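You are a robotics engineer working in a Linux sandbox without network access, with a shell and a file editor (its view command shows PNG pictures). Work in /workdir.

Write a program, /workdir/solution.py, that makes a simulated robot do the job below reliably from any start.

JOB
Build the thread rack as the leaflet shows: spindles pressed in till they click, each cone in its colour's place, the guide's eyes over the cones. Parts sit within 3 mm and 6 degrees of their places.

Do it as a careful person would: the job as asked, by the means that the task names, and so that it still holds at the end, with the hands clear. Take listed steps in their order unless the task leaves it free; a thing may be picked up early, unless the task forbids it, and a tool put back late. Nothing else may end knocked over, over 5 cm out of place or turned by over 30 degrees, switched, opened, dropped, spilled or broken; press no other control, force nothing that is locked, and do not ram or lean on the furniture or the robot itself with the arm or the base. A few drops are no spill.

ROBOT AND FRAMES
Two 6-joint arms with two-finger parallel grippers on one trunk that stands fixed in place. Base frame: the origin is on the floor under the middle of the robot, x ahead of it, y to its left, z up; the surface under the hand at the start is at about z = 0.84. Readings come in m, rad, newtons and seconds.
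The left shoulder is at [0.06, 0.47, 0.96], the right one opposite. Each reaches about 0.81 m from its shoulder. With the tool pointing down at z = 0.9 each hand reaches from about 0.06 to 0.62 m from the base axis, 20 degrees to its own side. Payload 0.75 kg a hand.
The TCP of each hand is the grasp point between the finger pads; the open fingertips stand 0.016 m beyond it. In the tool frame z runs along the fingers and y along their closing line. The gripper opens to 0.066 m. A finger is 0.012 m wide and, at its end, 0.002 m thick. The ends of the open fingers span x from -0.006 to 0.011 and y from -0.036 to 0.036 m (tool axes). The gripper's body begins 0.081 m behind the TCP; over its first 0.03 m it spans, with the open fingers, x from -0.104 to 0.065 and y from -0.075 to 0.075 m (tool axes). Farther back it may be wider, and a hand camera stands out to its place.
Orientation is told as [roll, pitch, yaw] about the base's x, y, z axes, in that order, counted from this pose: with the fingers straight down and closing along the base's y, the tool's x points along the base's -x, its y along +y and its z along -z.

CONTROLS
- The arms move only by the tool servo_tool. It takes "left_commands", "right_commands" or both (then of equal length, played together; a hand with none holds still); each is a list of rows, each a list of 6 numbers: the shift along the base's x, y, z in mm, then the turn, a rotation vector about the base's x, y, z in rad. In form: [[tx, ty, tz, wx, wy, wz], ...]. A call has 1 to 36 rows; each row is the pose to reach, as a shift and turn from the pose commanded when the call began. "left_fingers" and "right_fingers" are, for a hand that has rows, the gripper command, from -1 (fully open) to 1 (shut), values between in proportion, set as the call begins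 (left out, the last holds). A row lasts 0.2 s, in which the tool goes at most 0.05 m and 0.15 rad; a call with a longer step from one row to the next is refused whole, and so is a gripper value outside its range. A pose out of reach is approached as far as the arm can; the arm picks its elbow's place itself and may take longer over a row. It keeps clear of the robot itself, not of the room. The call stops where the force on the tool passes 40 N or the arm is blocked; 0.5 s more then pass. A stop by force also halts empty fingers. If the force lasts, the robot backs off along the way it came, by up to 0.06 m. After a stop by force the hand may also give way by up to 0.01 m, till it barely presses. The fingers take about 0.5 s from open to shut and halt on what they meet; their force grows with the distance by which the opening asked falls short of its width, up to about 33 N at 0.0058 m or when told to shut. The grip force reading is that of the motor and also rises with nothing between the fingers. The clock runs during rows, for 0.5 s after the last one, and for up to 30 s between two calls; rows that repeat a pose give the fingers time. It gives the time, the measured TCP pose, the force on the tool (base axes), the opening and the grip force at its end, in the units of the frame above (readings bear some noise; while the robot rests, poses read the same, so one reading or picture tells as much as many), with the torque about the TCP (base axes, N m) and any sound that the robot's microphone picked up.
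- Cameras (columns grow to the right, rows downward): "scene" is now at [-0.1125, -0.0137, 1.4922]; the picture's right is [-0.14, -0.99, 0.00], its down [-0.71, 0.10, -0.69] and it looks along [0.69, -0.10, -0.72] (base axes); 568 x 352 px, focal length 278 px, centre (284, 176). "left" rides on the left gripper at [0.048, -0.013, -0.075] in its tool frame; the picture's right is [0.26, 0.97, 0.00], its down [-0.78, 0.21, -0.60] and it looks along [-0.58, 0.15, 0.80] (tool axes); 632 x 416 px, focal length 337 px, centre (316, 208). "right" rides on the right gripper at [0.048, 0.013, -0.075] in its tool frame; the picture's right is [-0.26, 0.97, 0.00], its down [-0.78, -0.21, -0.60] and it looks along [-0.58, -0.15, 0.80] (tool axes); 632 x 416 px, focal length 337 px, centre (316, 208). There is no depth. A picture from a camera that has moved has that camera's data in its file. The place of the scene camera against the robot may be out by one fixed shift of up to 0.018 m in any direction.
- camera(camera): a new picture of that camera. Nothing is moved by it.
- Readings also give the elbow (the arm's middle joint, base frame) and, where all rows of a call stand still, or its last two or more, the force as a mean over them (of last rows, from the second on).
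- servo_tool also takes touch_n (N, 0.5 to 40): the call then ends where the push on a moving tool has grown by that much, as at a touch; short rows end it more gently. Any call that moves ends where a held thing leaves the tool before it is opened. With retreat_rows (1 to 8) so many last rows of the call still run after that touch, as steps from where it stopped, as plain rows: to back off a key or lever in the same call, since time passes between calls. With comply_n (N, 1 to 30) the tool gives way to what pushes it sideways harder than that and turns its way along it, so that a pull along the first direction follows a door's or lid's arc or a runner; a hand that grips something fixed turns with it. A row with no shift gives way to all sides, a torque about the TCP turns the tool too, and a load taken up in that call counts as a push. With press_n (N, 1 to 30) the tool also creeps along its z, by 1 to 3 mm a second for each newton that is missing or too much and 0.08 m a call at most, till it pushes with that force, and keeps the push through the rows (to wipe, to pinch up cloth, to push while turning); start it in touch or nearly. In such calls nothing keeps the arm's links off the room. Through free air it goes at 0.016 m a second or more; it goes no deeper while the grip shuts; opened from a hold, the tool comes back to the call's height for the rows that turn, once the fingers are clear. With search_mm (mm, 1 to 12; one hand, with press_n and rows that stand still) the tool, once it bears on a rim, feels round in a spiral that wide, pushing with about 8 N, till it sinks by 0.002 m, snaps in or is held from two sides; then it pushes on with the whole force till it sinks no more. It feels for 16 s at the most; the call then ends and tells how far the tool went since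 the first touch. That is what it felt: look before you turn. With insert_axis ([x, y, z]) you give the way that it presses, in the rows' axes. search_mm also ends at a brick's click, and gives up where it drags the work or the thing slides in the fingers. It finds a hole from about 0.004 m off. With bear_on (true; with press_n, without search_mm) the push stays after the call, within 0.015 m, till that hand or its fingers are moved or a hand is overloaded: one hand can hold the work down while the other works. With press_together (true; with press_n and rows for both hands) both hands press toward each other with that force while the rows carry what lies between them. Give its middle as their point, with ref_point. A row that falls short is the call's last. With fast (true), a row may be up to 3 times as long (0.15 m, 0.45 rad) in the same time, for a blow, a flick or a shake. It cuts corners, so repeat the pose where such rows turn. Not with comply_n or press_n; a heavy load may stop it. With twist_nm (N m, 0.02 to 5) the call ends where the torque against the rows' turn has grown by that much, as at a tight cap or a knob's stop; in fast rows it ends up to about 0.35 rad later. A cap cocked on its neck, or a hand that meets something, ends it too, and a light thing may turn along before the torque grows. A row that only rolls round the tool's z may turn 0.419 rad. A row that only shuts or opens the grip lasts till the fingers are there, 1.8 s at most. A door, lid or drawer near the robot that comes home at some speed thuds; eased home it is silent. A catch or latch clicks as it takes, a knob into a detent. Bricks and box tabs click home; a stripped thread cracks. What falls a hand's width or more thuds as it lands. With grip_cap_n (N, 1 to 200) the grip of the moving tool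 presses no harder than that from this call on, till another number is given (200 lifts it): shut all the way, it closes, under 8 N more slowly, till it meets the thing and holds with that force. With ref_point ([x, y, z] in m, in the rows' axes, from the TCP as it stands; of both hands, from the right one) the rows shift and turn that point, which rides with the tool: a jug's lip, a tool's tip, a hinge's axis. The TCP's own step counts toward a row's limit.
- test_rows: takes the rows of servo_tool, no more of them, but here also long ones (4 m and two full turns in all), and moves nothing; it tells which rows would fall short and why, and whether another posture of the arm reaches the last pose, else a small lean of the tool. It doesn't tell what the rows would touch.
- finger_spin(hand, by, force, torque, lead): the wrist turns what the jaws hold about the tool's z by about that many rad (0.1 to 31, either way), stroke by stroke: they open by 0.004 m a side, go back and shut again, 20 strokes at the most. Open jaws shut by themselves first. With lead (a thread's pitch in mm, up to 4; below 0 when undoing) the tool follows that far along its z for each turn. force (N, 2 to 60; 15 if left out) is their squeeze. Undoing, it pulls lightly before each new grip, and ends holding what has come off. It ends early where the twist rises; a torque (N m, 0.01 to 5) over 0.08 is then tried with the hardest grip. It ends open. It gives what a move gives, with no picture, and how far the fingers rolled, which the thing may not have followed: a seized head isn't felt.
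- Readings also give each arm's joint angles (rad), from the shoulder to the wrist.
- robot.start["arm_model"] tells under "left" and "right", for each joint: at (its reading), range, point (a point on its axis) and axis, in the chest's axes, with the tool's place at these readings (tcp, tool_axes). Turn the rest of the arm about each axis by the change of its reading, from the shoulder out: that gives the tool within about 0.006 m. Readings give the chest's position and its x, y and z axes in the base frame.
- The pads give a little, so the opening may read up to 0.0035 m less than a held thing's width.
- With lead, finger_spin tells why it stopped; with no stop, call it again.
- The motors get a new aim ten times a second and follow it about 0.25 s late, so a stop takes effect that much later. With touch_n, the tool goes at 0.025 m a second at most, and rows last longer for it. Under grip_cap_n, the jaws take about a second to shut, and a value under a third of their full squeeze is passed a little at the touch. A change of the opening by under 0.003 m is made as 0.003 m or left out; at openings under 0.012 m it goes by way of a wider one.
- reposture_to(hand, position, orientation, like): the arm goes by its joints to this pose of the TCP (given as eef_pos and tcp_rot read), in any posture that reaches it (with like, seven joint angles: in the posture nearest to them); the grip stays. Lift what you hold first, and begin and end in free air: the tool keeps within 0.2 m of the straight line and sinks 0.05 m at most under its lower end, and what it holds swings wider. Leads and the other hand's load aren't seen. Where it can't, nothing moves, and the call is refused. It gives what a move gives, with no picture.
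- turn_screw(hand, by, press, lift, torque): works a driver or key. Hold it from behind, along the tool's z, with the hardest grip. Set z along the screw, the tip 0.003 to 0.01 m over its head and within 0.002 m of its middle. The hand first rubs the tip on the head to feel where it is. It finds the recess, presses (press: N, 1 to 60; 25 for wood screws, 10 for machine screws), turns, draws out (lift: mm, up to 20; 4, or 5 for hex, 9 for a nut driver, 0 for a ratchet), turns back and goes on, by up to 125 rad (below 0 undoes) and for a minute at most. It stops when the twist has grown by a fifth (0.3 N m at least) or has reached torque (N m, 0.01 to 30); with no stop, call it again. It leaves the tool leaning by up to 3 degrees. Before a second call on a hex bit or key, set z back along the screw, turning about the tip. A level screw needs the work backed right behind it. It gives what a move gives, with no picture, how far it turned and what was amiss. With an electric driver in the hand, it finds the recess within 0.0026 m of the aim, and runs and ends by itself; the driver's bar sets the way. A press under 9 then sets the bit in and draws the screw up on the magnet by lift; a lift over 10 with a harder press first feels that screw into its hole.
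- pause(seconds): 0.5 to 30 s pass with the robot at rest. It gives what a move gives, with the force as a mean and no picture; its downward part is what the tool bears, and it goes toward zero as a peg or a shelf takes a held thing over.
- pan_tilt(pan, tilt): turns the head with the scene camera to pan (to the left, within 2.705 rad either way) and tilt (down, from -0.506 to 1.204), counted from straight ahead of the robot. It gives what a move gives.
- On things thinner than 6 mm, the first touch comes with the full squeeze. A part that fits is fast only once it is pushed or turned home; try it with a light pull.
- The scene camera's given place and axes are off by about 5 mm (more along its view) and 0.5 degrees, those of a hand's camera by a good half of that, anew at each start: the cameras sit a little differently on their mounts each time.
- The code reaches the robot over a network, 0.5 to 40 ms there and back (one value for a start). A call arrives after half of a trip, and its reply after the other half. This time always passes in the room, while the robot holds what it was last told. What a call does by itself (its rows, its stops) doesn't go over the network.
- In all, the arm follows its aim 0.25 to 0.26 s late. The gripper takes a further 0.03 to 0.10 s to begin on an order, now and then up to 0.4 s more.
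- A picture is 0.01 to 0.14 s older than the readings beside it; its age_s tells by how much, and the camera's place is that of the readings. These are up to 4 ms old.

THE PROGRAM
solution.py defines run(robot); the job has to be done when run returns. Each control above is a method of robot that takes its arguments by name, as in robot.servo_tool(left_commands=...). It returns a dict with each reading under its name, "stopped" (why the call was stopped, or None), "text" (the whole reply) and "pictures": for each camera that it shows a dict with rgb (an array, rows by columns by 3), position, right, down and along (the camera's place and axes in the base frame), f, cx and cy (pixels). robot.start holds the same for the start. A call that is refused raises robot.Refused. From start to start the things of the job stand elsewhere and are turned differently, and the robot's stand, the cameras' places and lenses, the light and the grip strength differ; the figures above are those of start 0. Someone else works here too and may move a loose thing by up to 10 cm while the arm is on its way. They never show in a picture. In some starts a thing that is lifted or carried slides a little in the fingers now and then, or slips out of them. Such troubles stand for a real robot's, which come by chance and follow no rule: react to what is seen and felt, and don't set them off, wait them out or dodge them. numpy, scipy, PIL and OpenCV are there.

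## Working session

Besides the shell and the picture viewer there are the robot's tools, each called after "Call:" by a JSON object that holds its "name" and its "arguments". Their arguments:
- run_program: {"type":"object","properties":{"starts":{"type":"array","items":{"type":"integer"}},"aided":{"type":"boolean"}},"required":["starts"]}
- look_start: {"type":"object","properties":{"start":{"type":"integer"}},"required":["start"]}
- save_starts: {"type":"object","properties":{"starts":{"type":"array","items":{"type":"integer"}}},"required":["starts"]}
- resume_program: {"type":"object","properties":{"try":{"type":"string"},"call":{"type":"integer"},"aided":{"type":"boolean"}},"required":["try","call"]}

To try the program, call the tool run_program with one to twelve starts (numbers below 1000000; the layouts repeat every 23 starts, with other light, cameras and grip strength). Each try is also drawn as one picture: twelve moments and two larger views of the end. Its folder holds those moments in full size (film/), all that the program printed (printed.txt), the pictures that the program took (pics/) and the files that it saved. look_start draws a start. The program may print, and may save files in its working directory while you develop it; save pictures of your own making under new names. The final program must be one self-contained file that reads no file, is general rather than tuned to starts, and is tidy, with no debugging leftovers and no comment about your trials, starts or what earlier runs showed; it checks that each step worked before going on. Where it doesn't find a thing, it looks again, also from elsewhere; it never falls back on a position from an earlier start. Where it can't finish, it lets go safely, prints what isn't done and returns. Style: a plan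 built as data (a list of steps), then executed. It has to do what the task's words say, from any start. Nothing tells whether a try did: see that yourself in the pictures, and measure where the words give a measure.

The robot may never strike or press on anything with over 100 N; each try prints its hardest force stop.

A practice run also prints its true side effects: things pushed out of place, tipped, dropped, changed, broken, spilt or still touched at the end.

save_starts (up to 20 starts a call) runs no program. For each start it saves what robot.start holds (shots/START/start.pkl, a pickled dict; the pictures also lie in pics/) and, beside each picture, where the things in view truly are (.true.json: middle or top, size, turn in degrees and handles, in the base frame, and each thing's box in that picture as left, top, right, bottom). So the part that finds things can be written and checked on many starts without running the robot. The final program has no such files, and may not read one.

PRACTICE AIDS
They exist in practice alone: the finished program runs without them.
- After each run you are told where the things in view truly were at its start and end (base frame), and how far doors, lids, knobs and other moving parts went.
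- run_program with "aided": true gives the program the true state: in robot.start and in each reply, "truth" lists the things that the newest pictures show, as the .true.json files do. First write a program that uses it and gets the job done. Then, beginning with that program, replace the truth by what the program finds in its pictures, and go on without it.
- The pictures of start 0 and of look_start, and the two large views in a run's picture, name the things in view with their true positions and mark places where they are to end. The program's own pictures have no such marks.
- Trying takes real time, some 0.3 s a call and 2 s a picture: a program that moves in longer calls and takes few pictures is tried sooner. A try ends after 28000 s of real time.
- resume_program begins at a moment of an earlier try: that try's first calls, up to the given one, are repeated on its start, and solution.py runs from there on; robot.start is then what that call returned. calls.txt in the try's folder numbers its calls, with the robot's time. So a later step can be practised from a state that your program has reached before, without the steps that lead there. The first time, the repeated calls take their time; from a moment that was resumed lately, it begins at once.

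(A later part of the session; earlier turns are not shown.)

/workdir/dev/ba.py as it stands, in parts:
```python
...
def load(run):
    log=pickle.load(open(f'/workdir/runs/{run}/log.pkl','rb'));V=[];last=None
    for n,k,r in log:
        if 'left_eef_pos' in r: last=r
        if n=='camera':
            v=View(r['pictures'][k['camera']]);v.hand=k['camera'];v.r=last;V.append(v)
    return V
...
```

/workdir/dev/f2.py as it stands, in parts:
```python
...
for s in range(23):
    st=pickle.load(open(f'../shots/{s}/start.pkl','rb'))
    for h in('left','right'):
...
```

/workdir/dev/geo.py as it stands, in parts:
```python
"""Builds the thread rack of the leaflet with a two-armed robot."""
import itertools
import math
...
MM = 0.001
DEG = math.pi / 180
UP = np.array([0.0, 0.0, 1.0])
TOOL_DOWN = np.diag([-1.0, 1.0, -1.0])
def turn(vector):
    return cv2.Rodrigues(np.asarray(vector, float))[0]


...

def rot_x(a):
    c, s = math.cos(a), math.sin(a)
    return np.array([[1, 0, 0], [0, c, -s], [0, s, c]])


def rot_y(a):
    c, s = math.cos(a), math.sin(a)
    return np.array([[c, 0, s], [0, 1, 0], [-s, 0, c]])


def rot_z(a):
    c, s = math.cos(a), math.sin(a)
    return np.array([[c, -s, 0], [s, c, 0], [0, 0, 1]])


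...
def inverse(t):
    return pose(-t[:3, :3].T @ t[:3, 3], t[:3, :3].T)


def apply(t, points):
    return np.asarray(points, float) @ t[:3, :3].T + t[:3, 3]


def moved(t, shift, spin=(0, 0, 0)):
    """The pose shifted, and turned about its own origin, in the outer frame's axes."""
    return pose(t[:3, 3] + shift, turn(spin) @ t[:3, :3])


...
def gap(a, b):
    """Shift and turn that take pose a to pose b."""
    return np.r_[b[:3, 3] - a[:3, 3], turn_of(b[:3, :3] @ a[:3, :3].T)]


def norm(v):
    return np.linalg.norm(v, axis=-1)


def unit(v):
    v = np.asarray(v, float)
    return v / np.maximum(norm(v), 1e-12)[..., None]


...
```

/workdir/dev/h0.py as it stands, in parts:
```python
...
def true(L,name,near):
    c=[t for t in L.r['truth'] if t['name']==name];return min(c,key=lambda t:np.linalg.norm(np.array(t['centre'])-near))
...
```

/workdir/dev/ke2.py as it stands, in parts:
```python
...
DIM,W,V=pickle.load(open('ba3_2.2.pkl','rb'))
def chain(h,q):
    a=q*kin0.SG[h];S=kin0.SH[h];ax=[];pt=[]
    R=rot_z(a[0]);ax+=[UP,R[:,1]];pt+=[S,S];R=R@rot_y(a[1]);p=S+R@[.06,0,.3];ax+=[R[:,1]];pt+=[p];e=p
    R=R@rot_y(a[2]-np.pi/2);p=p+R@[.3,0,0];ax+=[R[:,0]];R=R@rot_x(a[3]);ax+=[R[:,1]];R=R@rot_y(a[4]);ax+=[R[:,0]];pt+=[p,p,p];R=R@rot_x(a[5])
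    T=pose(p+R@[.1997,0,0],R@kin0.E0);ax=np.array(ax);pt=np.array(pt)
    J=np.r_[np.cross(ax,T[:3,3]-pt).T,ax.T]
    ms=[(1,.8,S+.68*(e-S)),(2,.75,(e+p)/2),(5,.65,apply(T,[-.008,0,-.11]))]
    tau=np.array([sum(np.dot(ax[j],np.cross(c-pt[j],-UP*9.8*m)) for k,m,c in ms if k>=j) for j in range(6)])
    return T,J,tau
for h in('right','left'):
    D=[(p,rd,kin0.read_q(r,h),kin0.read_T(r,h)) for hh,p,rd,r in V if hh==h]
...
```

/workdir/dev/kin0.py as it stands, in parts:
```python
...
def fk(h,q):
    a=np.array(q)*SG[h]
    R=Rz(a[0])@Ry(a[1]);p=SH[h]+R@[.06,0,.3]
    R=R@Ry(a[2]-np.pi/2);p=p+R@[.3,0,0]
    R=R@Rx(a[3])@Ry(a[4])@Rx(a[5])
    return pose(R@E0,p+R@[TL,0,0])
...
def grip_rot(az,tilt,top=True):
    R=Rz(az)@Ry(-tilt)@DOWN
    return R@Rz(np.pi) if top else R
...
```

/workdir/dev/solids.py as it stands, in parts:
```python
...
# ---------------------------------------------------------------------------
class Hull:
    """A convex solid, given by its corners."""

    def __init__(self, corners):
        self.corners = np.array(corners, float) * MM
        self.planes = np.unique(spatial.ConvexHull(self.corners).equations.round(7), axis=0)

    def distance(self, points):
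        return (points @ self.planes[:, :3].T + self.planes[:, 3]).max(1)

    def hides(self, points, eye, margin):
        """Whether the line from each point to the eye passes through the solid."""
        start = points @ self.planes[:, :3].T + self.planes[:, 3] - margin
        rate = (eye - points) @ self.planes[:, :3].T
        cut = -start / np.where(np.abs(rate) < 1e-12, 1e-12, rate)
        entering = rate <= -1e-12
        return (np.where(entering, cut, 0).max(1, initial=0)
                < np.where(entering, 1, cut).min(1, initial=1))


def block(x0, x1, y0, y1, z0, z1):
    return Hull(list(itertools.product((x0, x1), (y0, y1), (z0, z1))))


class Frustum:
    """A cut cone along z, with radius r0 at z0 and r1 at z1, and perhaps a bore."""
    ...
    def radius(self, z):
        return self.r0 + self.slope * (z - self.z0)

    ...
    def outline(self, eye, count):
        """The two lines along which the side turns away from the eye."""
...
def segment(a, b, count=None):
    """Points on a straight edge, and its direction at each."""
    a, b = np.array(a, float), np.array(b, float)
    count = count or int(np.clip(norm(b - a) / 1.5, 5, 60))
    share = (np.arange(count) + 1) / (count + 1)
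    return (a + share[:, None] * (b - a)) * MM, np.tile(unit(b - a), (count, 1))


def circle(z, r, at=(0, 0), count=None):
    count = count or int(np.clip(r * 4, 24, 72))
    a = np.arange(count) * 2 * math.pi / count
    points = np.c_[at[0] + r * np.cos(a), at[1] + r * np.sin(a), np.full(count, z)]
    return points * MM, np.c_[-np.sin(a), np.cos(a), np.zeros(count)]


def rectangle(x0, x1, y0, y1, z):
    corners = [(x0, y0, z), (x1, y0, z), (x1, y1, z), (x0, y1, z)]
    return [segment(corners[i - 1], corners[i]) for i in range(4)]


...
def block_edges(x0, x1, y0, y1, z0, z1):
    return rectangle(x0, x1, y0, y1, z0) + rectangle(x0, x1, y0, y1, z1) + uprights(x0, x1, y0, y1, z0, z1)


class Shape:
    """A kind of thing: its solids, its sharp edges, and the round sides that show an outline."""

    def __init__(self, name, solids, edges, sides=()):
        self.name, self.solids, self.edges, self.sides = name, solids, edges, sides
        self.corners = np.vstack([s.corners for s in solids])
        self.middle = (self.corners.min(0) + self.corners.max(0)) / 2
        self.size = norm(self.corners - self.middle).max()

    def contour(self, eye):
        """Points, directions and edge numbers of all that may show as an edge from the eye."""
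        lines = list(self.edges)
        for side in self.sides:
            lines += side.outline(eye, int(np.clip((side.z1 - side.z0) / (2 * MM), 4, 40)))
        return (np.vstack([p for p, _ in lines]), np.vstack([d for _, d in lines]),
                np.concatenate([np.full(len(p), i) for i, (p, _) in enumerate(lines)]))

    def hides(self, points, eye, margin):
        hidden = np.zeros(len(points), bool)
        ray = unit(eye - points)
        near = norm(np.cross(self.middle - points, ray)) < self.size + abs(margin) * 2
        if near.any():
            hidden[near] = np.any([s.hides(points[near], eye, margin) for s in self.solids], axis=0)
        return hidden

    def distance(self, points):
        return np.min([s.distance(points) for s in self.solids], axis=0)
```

```bash
mkdir -p /workdir/src; cd /workdir/src; cp ../dev/geo.py a_geo.py; cp ../dev/solids.py b_solids.py
python3 - <<'EOF'
s=open('a_geo.py').read()
s=s.replace('''def norm(v):''','''def small_move(six):
    return pose(six[:3], turn(six[3:]))


def adjoint(t):
    """Takes a small shift and turn from a pose's own axes to the outer frame."""
    out = np.zeros((6, 6))
    out[:3, :3] = out[3:, 3:] = t[:3, :3]
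    out[:3, 3:] = np.cross(t[:3, 3], t[:3, :3].T).T
    return out


def between(a, b, count):
    """Poses on the straight way from a to b, without a."""
    step = gap(a, b) / count
    return [moved(a, step[:3] * i, step[3:] * i) for i in range(1, count + 1)]


def norm(v):''')
s=s.replace('''def rot_x(a):
    c, s = math.cos(a), math.sin(a)
    return np.array([[1, 0, 0], [0, c, -s], [0, s, c]])


def rot_y(a):
    c, s = math.cos(a), math.sin(a)
    return np.array([[c, 0, s], [0, 1, 0], [-s, 0, c]])


def rot_z(a):
    c, s = math.cos(a), math.sin(a)
    return np.array([[c, -s, 0], [s, c, 0], [0, 0, 1]])
''','''def rot(axis, angle):
    """Turn about axis X, Y or Z; an array of angles gives an array of matrices."""
    i, j = (axis + 1) % 3, (axis + 2) % 3
    out = np.zeros(np.shape(angle) + (3, 3))
    out[..., axis, axis] = 1
    out[..., i, i] = out[..., j, j] = np.cos(angle)
    out[..., j, i] = np.sin(angle)
    out[..., i, j] = -out[..., j, i]
    return out
''')
s=s.replace('UP = np.array','X, Y, Z = range(3)\nUP = np.array')
s=s.replace('''    return np.linalg.norm(v, axis=-1)''','''    return np.sqrt(np.square(v).sum(-1))''')
open('a_geo.py','w').write(s)

s=open('b_solids.py').read()
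s=s.replace('''        self.planes = np.unique(spatial.ConvexHull(self.corners).equations.round(7), axis=0)
''','''        hull = spatial.ConvexHull(self.corners)
        self.planes = np.unique(hull.equations.round(7), axis=0)
        self.faces = self.corners[hull.simplices]

    def skin(self, spacing):
        """Points all over the surface."""
        points = []
        for face in self.faces:
            n = int(norm(face - face[[1, 2, 0]]).max() / spacing * 2) + 1
            shares = [(i, j, n - i - j) for i in range(n + 1) for j in range(n + 1 - i)]
            points.append(np.array(shares) @ face / n)
        return np.vstack([self.corners, thinned(np.vstack(points), spacing)])
''')
s=s.replace('''class Hull:''','''def thinned(points, spacing):
    return points[np.unique(np.round(points / spacing), axis=0, return_index=True)[1]]


class Hull:''')
s=s.replace('''    def distance(self, points):
        p = points - self.at
''','''    def skin(self, spacing):
        heights = np.linspace(self.z0, self.z1, int((self.z1 - self.z0) / spacing) + 2)
        return np.vstack([circle(z / MM, self.radius(z) / MM, self.at / MM, int(6 * self.r0 / spacing) + 4)[0]
                          for z in heights])

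    def distance(self, points):
        p = points - self.at
''')
i=s.index('class Shape:')
s=s[:i]+'''class Shape:
    """A kind of thing: its solids, its sharp edges, and the round sides that show an outline."""

    def __init__(self, solids, edges=(), sides=()):
        self.solids, self.edges, self.sides = solids, list(edges), sides
        self.corners = np.vstack([s.corners for s in solids])
        self.middle = (self.corners.min(0) + self.corners.max(0)) / 2
        self.size = norm(self.corners - self.middle).max()
        self.height = self.corners[:, Z].max()

    @functools.cached_property
    def skin(self):
        return np.vstack([s.skin(7 * MM) for s in self.solids])

    def contour(self, eye):
        """Points, directions and edge numbers of all that may show as an edge from the eye."""
        lines = list(self.edges)
        for side in self.sides:
            lines += side.outline(eye, int(np.clip((side.z1 - side.z0) / (2 * MM), 4, 40)))
        return (np.vstack([p for p, _ in lines]), np.vstack([d for _, d in lines]),
                np.concatenate([np.full(len(p), i) for i, (p, _) in enumerate(lines)]))

    def hides(self, points, eye, margin):
        hidden = np.zeros(len(points), bool)
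        ray, offset = unit(eye - points), self.middle - points
        near = (offset ** 2).sum(1) - (offset * ray).sum(1) ** 2 < (self.size + abs(margin) * 2) ** 2
        if near.any():
            hidden[near] = np.any([s.hides(points[near], eye, margin) for s in self.solids], axis=0)
        return hidden

    def distance(self, points):
        return np.min([s.distance(points) for s in self.solids], axis=0)
'''
open('b_solids.py','w').write(s)
s=open('a_geo.py').read().replace('import itertools','import functools\nimport itertools');open('a_geo.py','w').write(s)
EOF
cat > c_kit.py <<'EOF'
# ---------------------------------------------------------------------------
# The kit. Each shape has its origin in the middle of its foot.
# ---------------------------------------------------------------------------
TABLE = 0.84
BOARD_TOP = TABLE + 11 * MM
BOARD_HALF = np.array([150, 360]) * MM
STAND_PLACES = [(-95, 180), (0, 180), (95, 180)]
MAST_BLOCK_PLACE = (50, 325)
BASE_TOP = 18
HOLE_PLACES = {"left": (-22, 85), "middle": (-22, 0), "right": (-22, -85)}
SOCKET_PLACE = (42, 0)


def round_shape(solids, rims):
    return Shape(solids, [circle(z, r) for z, r in rims], solids)


def make_base():
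    slab = (-60, 60, -125, 125, 0, BASE_TOP)
    x = SOCKET_PLACE[0]
    socket = (x - 13.7, x + 13.7, -13.7, 13.7, BASE_TOP, 44)
    edges = block_edges(*slab) + block_edges(*socket) + rectangle(x - 6.6, x + 6.6, -6.6, 6.6, 44)
    return Shape([block(*slab), block(*socket)], edges + [circle(BASE_TOP, 5.35, at) for at in HOLE_PLACES.values()])


def make_guide():
    hub, bar = (-10.7, 10.7, -10.7, 10.7, 0, 21.7), (-4.5, 4.5, -91.3, 91.3, 0.5, 11.5)
    solids, edges = [block(*hub), block(*bar)], block_edges(*hub) + block_edges(*bar)
    for _, y in HOLE_PLACES.values():
        solids += [Frustum(1.5, 8.4, 4.5, 8.4, 5, (-64, y)), block(-56, -4.5, y - 1.3, y + 1.3, 1.7, 4.3)]
        edges += [circle(3, 8.9, (-64, y)), circle(3, 4.6, (-64, y))]
    return Shape(solids, edges)


BOARD = Shape([block(-150, 150, -360, 360, -11, 0)], rectangle(-148.3, 148.3, -358.3, 358.3, 0))
STAND = round_shape([Frustum(0, 13.9, 19.5, 13.9)], [(0, 13.9), (19.5, 13.9)])
MAST_BLOCK = Shape([block(-20, 20, -20, 20, 0, 29.5)], block_edges(-20, 20, -20, 20, 0, 29.5))
LEAFLET = Shape([block(-60, 60, -170, 170, 0, 280)])
BASE = make_base()
GUIDE = make_guide()
SPINDLE = round_shape([Frustum(0, 5, 84, 5), Frustum(84, 5, 90, 3.4)], [(0, 5), (84, 5), (90, 3.4)])
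PAD = round_shape([Frustum(0, 27.9, 9, 27.9, 5.6)], [(0, 27.9), (9, 27.9), (9, 5.6), (0, 5.6)])
HOLDER = round_shape([Frustum(0, 18.9, 36, 14.5, 5.55)], [(0, 18.9), (36, 14.5), (36, 5.55), (0, 5.55)])
CONE = round_shape([Frustum(0, 23.5, 9.5, 22.4), Frustum(9.5, 27.7, 97, 19), Frustum(97, 10.3, 106, 9.5, 6.9)],
                   [(0, 23.5), (9.5, 27.7), (97, 19), (97, 10.3), (106, 9.5), (106, 6.9), (0, 20.9)])
MAST = Shape([block(-6, 6, -6, 6, 0, 196), block(-4.5, 4.5, -4.5, 4.5, 196, 200)],
             block_edges(-6, 6, -6, 6, 0, 196) + rectangle(-4.5, 4.5, -4.5, 4.5, 200))

# ---------------------------------------------------------------------------
# The robot's build
# ---------------------------------------------------------------------------
SIDES = {"left": 1, "right": -1}
SHOULDER = np.array([0.06, 0.47, 0.96])
UPPER_ARM, FOREARM, HAND = np.array([0.06, 0.0, 0.3]), 0.3, 0.1997
WRIST_TO_TOOL = rot(Y, math.pi / 2)
LOWEST = np.array([-2.0, -1.5, 0.42, -2.97, 0.14, -2.97])
HIGHEST = np.array([2.0, 1.15, 2.7, 2.97, 2.1, 2.97])
WIDEST = 66 * MM
CAMERA_AXES = np.array([[-0.2562, 0.9666, 0], [-0.7758, -0.2056, -0.5965], [-0.5766, -0.1528, 0.8026]]).T


def make_finger(side):
    """One finger in the tool's axes, with the gripper shut."""
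    def mirrored(points):
        return [(x, side * y, z) for x, y, z in points]

    a, b, inner, lower, outer = mirrored([(9.54, 0.32, 16.35), (-0.56, -0.05, 15.44), (18.75, 5.7, -35),
                                          (-18.54, 4.93, -35), (20.12, 21.91, -35)])
    blade = [a, b, inner, lower, outer] + mirrored([(-0.5, 1.5, 15.4), (-18.5, 21.9, -35)])
    root = mirrored((x, y, z) for x, z in ((19, -35), (27.5, -45), (28.8, -52), (24, -59), (-18.5, -35), (-24, -59))
                    for y in (1.6 - 0.1 * z, 7 - 0.43 * z))
    slide = mirrored(itertools.product((-22, 20), (3, 34), (-59, -83)))
    return Shape([Hull(blade), Hull(root), Hull(slide)], [segment(a, b, 6), segment(b, lower), segment(a, outer)])


FINGERS = {side: make_finger(side) for side in (1, -1)}
PALM = Shape([block(-30, 26, -75, 75, -111, -83), block(-30, 30, -30, 30, -175, -111),
              Hull([(x, y, z) for y in (-23, 23) for x, z in ((-102, -95), (-112, -117), (-100, -135), (-70, -150),
                                                               (-30, -150), (-30, -111))])])
CAMERA_CASES = {side: Shape([block(26, 67, -side * 27, -side * 2, -102, -74)]) for side in (1, -1)}
LIMB_BALLS = [(0, 0.0, 0.09), (0, 0.3, 0.06), (0, 0.55, 0.06), (0, 0.8, 0.065), (1, 0.0, 0.07), (1, 0.2, 0.055),
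              (1, 0.35, 0.04), (1, 0.5, 0.04), (1, 0.65, 0.045), (1, 0.78, 0.055), (1, 0.9, 0.055), (2, 0.0, 0.05),
              (2, 0.2, 0.045)]


def camera_mount(side):
    """Where a hand's camera is meant to sit, in the tool's axes."""
    mirror = np.diag([1, -side, 1])
    axes = Rotation.from_matrix(mirror @ CAMERA_AXES @ np.diag([-side, 1, 1])).as_matrix()
    return pose((0.048, -side * 0.013, -0.075), axes)


def links(shoulder, q):
    """For joint angles (..., 6): the tool's pose, the joints' axes, and shoulder, elbow, wrist and TCP."""
    q = np.asarray(q, float)
    upper = rot(Z, q[..., 0]) @ rot(Y, q[..., 1])
    fore = upper @ rot(Y, q[..., 2] - math.pi / 2) @ rot(X, q[..., 3])
    hand = fore @ rot(Y, q[..., 4]) @ rot(X, q[..., 5])
    elbow = shoulder + upper @ UPPER_ARM
    wrist = elbow + fore[..., X] * FOREARM
    tool = np.zeros(q.shape[:-1] + (4, 4))
    tool[..., :3, :3], tool[..., :3, 3], tool[..., 3, 3] = hand @ WRIST_TO_TOOL, wrist + hand[..., X] * HAND, 1
    zero = np.zeros_like(elbow)
    axes = np.stack([zero + UP, upper[..., Y], upper[..., Y], fore[..., X], fore[..., Y], hand[..., X]], -2)
    return tool, axes, np.stack([zero + shoulder, elbow, wrist, tool[..., :3, 3]], -2)


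def joint_angles(shoulder, tool):
    """Joint angles for tool poses (..., 4, 4), elbow up; a pose out of reach gets a straight arm."""
    wrist = tool[..., :3, 3] - HAND * tool[..., :3, Z] - shoulder
    upper, crook, span = norm(UPPER_ARM), math.atan2(UPPER_ARM[X], UPPER_ARM[Z]), norm(wrist)
    bend = np.arccos(np.clip((span ** 2 - upper ** 2 - FOREARM ** 2) / (2 * upper * FOREARM), -1, 1))
    rise = np.arcsin(wrist[..., Z] / span) + np.arctan2(FOREARM * np.sin(bend), upper + FOREARM * np.cos(bend))
    waist = np.arctan2(wrist[..., Y], wrist[..., X])
    m = np.swapaxes(rot(Z, waist) @ rot(Y, bend - rise), -1, -2) @ tool[..., :3, :3] @ WRIST_TO_TOOL.T
    return np.stack([waist, math.pi / 2 - crook - rise, bend + crook, np.arctan2(m[..., 1, 0], -m[..., 2, 0]),
                     np.arccos(np.clip(m[..., 0, 0], -1, 1)), np.arctan2(m[..., 0, 1], m[..., 0, 2])], -1)


def joint_twists(shoulder, q):
    """Shift (of the origin) and turn that one radian of each joint gives: (..., 6 joints, 6)."""
    _, axes, points = links(shoulder, q)
    return np.concatenate([np.cross(points[..., [0, 0, 1, 2, 2, 2], :], axes), axes], -1)


def weight_torques(shoulder, q):
    """Torque of the arm's own weight about each joint, in N m."""
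    tool, _, points = links(shoulder, q)
    middles = np.stack([0.32 * points[..., 0, :] + 0.68 * points[..., 1, :], points[..., 1:3, :].mean(-2),
                        tool[..., :3, :] @ np.array([-0.008, 0, -0.11, 1])], -2)
    carried = np.array([[0, 0, 0], [1, 1, 1], [0, 1, 1], [0, 0, 1], [0, 0, 1], [0, 0, 1]]) * [7.8, 7.4, 6.4]
    twists, moments = joint_twists(shoulder, q), carried @ middles
    return twists[..., 4] * moments[..., X] - twists[..., 3] * moments[..., Y] - twists[..., Z] * carried.sum(1)


def joint_room(q):
    """How far the joint nearest to its limit is from it."""
    return np.minimum(q - LOWEST, HIGHEST - q).min(-1)


def grip_axes(azimuth, tilt):
    """The tool's axes with level fingers and the camera on top, leaning from straight down by tilt."""
    return rot(Z, azimuth) @ rot(Y, -tilt) @ np.diag([1.0, -1.0, -1.0])


EOF
cat > d_belief.py <<'EOF'
# ---------------------------------------------------------------------------
# What is believed of where things, hands and cameras are: one Kalman filter
# ---------------------------------------------------------------------------
def doubts(shift, spin):
    """Six standard deviations from millimetres and degrees, each given as one number or three."""
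    return np.r_[np.broadcast_to(shift, 3) * MM, np.broadcast_to(spin, 3) * DEG]


class Belief:
    def __init__(self):
        self.value, self.cov = np.zeros(0), np.zeros((0, 0))

    def add(self, deviations):
        part = slice(len(self.value), len(self.value) + len(deviations))
        self.value, self.cov = np.pad(self.value, (0, len(deviations))), np.pad(self.cov, (0, len(deviations)))
        self.cov[part, part] = np.diag(np.square(deviations))
        return part

    def fade(self, part, keep, cov):
        """Keeps only a share of what is known of a part; the rest gives way to cov."""
        self.value[part] *= keep
        self.cov[part, :] *= keep
        self.cov[:, part] *= keep
        self.cov[part, part] += (1 - keep ** 2) * cov


class Body:
    """Something whose pose is an offset from its parent's, with a correction that the belief holds."""

    def __init__(self, belief, name, shape=None):
        self.belief, self.name, self.shape = belief, name, shape
        self.part = belief.add(np.zeros(6))
        self.parent, self.offset = None, None

    @property
    def pose(self):
        own = self.offset @ small_move(self.belief.value[self.part])
        return self.parent.pose @ own if self.parent else own

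    @property
    def middle(self):
        return apply(self.pose, self.shape.middle)

    def sway(self):
        """How the body shifts and turns with each number of the belief."""
        out = self.parent.sway() if self.parent else np.zeros((6, len(self.belief.value)))
        out[:, self.part] += adjoint(self.pose)
        return out

    def spread(self, deviations, about):
        axes = np.eye(6) if about is None else adjoint(inverse(self.pose) @ about)
        return axes * np.square(deviations) @ axes.T

    def put(self, where, deviations, parent=None, about=None):
        """Begins anew with this pose, doubted along and about the axes of the pose `about` (or its own)."""
        self.parent, self.offset = parent, inverse(parent.pose) @ where if parent else where
        self.belief.value[self.part] = 0
        self.belief.fade(self.part, 0, self.spread(deviations, about))

    def loosen(self, deviations, about=None):
        self.belief.cov[self.part, self.part] += self.spread(deviations, about)

    def doubt(self, point, other=None):
        """Covariance of a point of this body, alone or against another body."""
        rates = adjoint(pose(-point))[:3] @ (self.sway() - (other.sway() if other else 0))
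        return rates @ self.belief.cov @ rates.T


EOF
cat > /workdir/dev/lib.py <<'EOF'
import glob,pickle,sys,json,time,os
for _f in sorted(glob.glob('/workdir/src/*.py')): exec(compile(open(_f).read(),_f,'exec'))
np.set_printoptions(precision=2,suppress=True,linewidth=180)
def sheet(ims,out,cols=3,sc=.5):
    ims=[cv2.resize(i,None,fx=sc,fy=sc,interpolation=cv2.INTER_AREA) for i in ims]
    h=max(i.shape[0] for i in ims); w=max(i.shape[1] for i in ims);rows=(len(ims)+cols-1)//cols
    M=np.zeros((rows*h,cols*w,3),np.uint8)
    for k,i in enumerate(ims): M[k//cols*h:k//cols*h+i.shape[0],k%cols*w:k%cols*w+i.shape[1]]=i
    cv2.imwrite(out,M)
EOF
cd ../dev; python3 - <<'EOF'
exec(open('lib.py').read())
import kin0
q=np.array([[.3,.2,1.2,.4,.9,-2.5],[-.3,.4,.9,-.4,.5,2.]])
S=SHOULDER*[1,-1,1]
T=links(S,q)[0];print(np.abs(T[0]-kin0.fk('right',q[0])).max(),joint_angles(S,T)-q,weight_torques(S,q))
print(np.abs(grip_axes(.3,.6)-kin0.grip_rot(.3,.6)).max(),camera_mount(1),camera_mount(-1),len(PALM.skin),len(FINGERS[1].skin))
s=open('ke2.py').read();rot_x=lambda a:rot(0,a);rot_y=lambda a:rot(1,a);rot_z=lambda a:rot(2,a);exec(s[s.index('def chain'):s.index("for h in('right'")]);print(chain('right',q[0])[2])
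# colours
for name in('cone pad','cone holder','cone of thread','thread rack base'):
  rows=[]
  for s in range(23):
    st=pickle.load(open(f'../shots/{s}/start.pkl','rb'))
    if s==0 and name=='cone pad': print(json.load(open(glob.glob(f'../shots/{s}/pics/*scene.true.json')[0])).__repr__()[:700])
EOF
```

```text
2.220446049250313e-16 [[-0.  0. -0. -0.  0.  0.]
 [ 0. -0.  0. -0. -0.  0.]] [[ 0.    5.64  3.38 -0.21  0.38 -0.04]
 [ 0.    6.75  3.46  0.15  0.52  0.05]]
2.220446049250313e-16 [[ 0.26 -0.78 -0.58  0.05]
 [ 0.97  0.21  0.15 -0.01]
 [ 0.   -0.6   0.8  -0.07]
 [ 0.    0.    0.    1.  ]] [[-0.26 -0.78 -0.58  0.05]
 [ 0.97 -0.21 -0.15  0.01]
 [-0.   -0.6   0.8  -0.07]
 [ 0.    0.    0.    1.  ]] 1392 376
[ 0.    5.62  3.36 -0.21  0.37 -0.04]
{'time_s': 0.0, 'things': [{'name': 'cone pad', 'centre': [0.33, 0.235, 0.855], 'size': [0.056, 0.056, 0.009], 'yaw': 109.0, 'tilt': 0, 'foot_top_z': [0.851, 0.86], 'box': [155, 223, 179, 244]}, {'name': 'cone holder', 'centre': [0.515, -0.251, 0.869], 'size': [0.038, 0.038, 0.036], 'yaw': -86.0, 'tilt': 0, 'foot_top_z': [0.851, 0.887], 'box': [324, 156, 336, 172]}, {'name': 'cone pad', 'centre': [0.39, 0.335, 0.844], 'size': [0.056, 0.056, 0.009], 'yaw': -67.0, 'tilt': 0, 'foot_top_z': [0.84, 0.849], 'box': [123, 212, 145, 231]}, {'name': 'cone holder', 'centre': [0.397, -0.29, 0.869], 'size': [0.038, 0.038, 0.036], 'yaw': -49.0, 'tilt': 0, 'foot_top_z': [0.851, 0.887], 'box': [346, 182, 36
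```

```bash
cd /workdir/dev; cat > c1.py <<'EOF'
exec(open('lib.py').read())
D={}
def feat(c): l=np.log(np.array(c,float)+8);return np.array([l[0]-l[1],l[2]-l[1],l.mean()])
for s in range(23):
  for cam in('scene','left','right'):
    f=glob.glob(f'../shots/{s}/pics/*{cam}.png')[0];im=cv2.imread(f)[...,::-1];T=json.load(open(f[:-4]+'.true.json'))['things']
    L=np.log(im.astype(float)+8);rg=L[...,0]-L[...,1];bg=L[...,2]-L[...,1]
    b=[t for t in T if t['name']=='thread kit board']
    if not b: continue
    x0,y0,x1,y1=b[0]['box'];m=np.zeros(im.shape[:2],bool);m[max(y0,0):y1,max(x0,0):x1]=1;m&=(rg<-.15)&(bg<.2)&(bg>-.15)
    if m.sum()<2000: continue
    mat=feat(np.median(im[m],0));D.setdefault((cam=='scene','mat'),[]).append(mat)
    w=feat(np.percentile(im[max(y0,0):y1,max(x0,0):x1].reshape(-1,3),97,axis=0));D.setdefault((cam=='scene','white'),[]).append(w-[0,0,mat[2]])
    for t in T:
        x0,y0,x1,y1=t['box']
        if t['name'] not in('cone pad','cone holder','cone of thread','thread rack base') or min(x0,y0)<0 or x1>im.shape[1] or y1>im.shape[0]: continue
        dx,dy=(x1-x0)//3,(y1-y0)//3;c=feat(np.median(im[y0+dy:y1-dy,x0+dx:x1-dx].reshape(-1,3),0))-[0,0,mat[2]];n=t['name']
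        if n=='cone of thread': n='blue' if c[1]>.25 else 'yellow' if c[1]<-.4 else 'red' if c[0]>.4 else 'x'
        D.setdefault((cam=='scene',n),[]).append(c)
for k in sorted(D): print(k,len(D[k]),*np.percentile(D[k],[5,25,50,75,95],axis=0).T)
EOF
python3 c1.py
```

```text
Traceback (most recent call last):
  File "/workdir/dev/c1.py", line 10, in <module>
    x0,y0,x1,y1=b[0]['box'];m=np.zeros(im.shape[:2],bool);m[max(y0,0):y1,max(x0,0):x1]=1;m&=(rg<-.15)&(bg<.2)&(bg>-.15)
                ~~~~^^^^^^^
KeyError: 'box'
```

```bash
cd /workdir/dev; sed -i "s/\['things'\]$/['things'];T=[t for t in T if 'box' in t]/" c1.py; python3 c1.py
```

```text
(False, 'blue') 14 [-0.44 -0.36 -0.32 -0.24 -0.11] [0.29 0.55 0.58 0.65 0.7 ] [-0.26 -0.14 -0.11 -0.07  0.24]
(False, 'cone holder') 64 [-0.15 -0.09 -0.07 -0.04  0.  ] [0.04 0.05 0.08 0.1  0.13] [-0.8  -0.72 -0.68 -0.53 -0.24]
(False, 'cone pad') 39 [-0.18 -0.12 -0.1  -0.08 -0.05] [0.03 0.06 0.08 0.1  0.17] [0.13 0.46 0.52 0.57 0.63]
(False, 'mat') 32 [-0.33 -0.3  -0.27 -0.25 -0.23] [-0.03  0.    0.01  0.04  0.06] [4.25 4.3  4.36 4.41 4.52]
(False, 'red') 17 [0.59 0.91 0.96 0.99 1.02] [-0.    0.02  0.04  0.04  0.08] [-0.26 -0.23 -0.2  -0.17 -0.09]
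(False, 'thread rack base') 32 [-0.06 -0.03 -0.    0.01  0.06] [-0.11 -0.06 -0.04 -0.03  0.04] [-1.31 -0.84  0.93  0.96  1.  ]
(False, 'white') 32 [-0.08 -0.05 -0.02 -0.    0.02] [-0.04 -0.02  0.    0.01  0.05] [0.96 1.01 1.02 1.04 1.06]
(False, 'x') 12 [-0.06 -0.02  0.    0.05  0.17] [-0.22 -0.14 -0.04 -0.01  0.04] [-0.83 -0.72 -0.1   0.11  0.57]
(False, 'yellow') 15 [0.05 0.14 0.2  0.23 0.25] [-0.99 -0.93 -0.85 -0.77 -0.49] [0.1  0.17 0.22 0.36 0.5 ]
(True, 'blue') 21 [-0.38 -0.37 -0.33 -0.31 -0.28] [0.55 0.59 0.6  0.63 0.67] [-0.2  -0.16 -0.12  0.02  0.19]
(True, 'cone holder') 57 [-0.13 -0.1  -0.07 -0.04 -0.01] [0.02 0.04 0.07 0.1  0.11] [-0.9  -0.78 -0.73 -0.65 -0.3 ]
(True, 'cone pad') 62 [-0.11 -0.1  -0.08 -0.06 -0.05] [0.03 0.06 0.08 0.1  0.11] [0.25 0.51 0.55 0.6  0.63]
(True, 'mat') 21 [-0.31 -0.29 -0.28 -0.26 -0.24] [-0.03 -0.01  0.01  0.03  0.04] [4.37 4.47 4.52 4.63 4.69]
(True, 'red') 18 [0.74 0.91 0.94 0.96 0.98] [-0.01  0.02  0.04  0.07  0.08] [-0.27 -0.25 -0.22 -0.18 -0.13]
(True, 'thread rack base') 21 [-0.04 -0.03 -0.02  0.    0.01] [-0.09 -0.07 -0.05 -0.04 -0.01] [0.85 0.87 0.9  0.93 0.96]
(True, 'white') 21 [-0.04 -0.03 -0.01  0.    0.  ] [-0.06 -0.02  0.    0.    0.01] [0.88 0.93 0.96 0.99 1.03]
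(True, 'x') 3 [0.05 0.09 0.15 0.21 0.25] [-0.02 -0.01  0.    0.05  0.1 ] [-0.81 -0.81 -0.8  -0.77 -0.74]
(True, 'yellow') 21 [0.12 0.16 0.2  0.21 0.23] [-0.98 -0.92 -0.88 -0.85 -0.79] [0.12 0.16 0.18 0.33 0.49]
```

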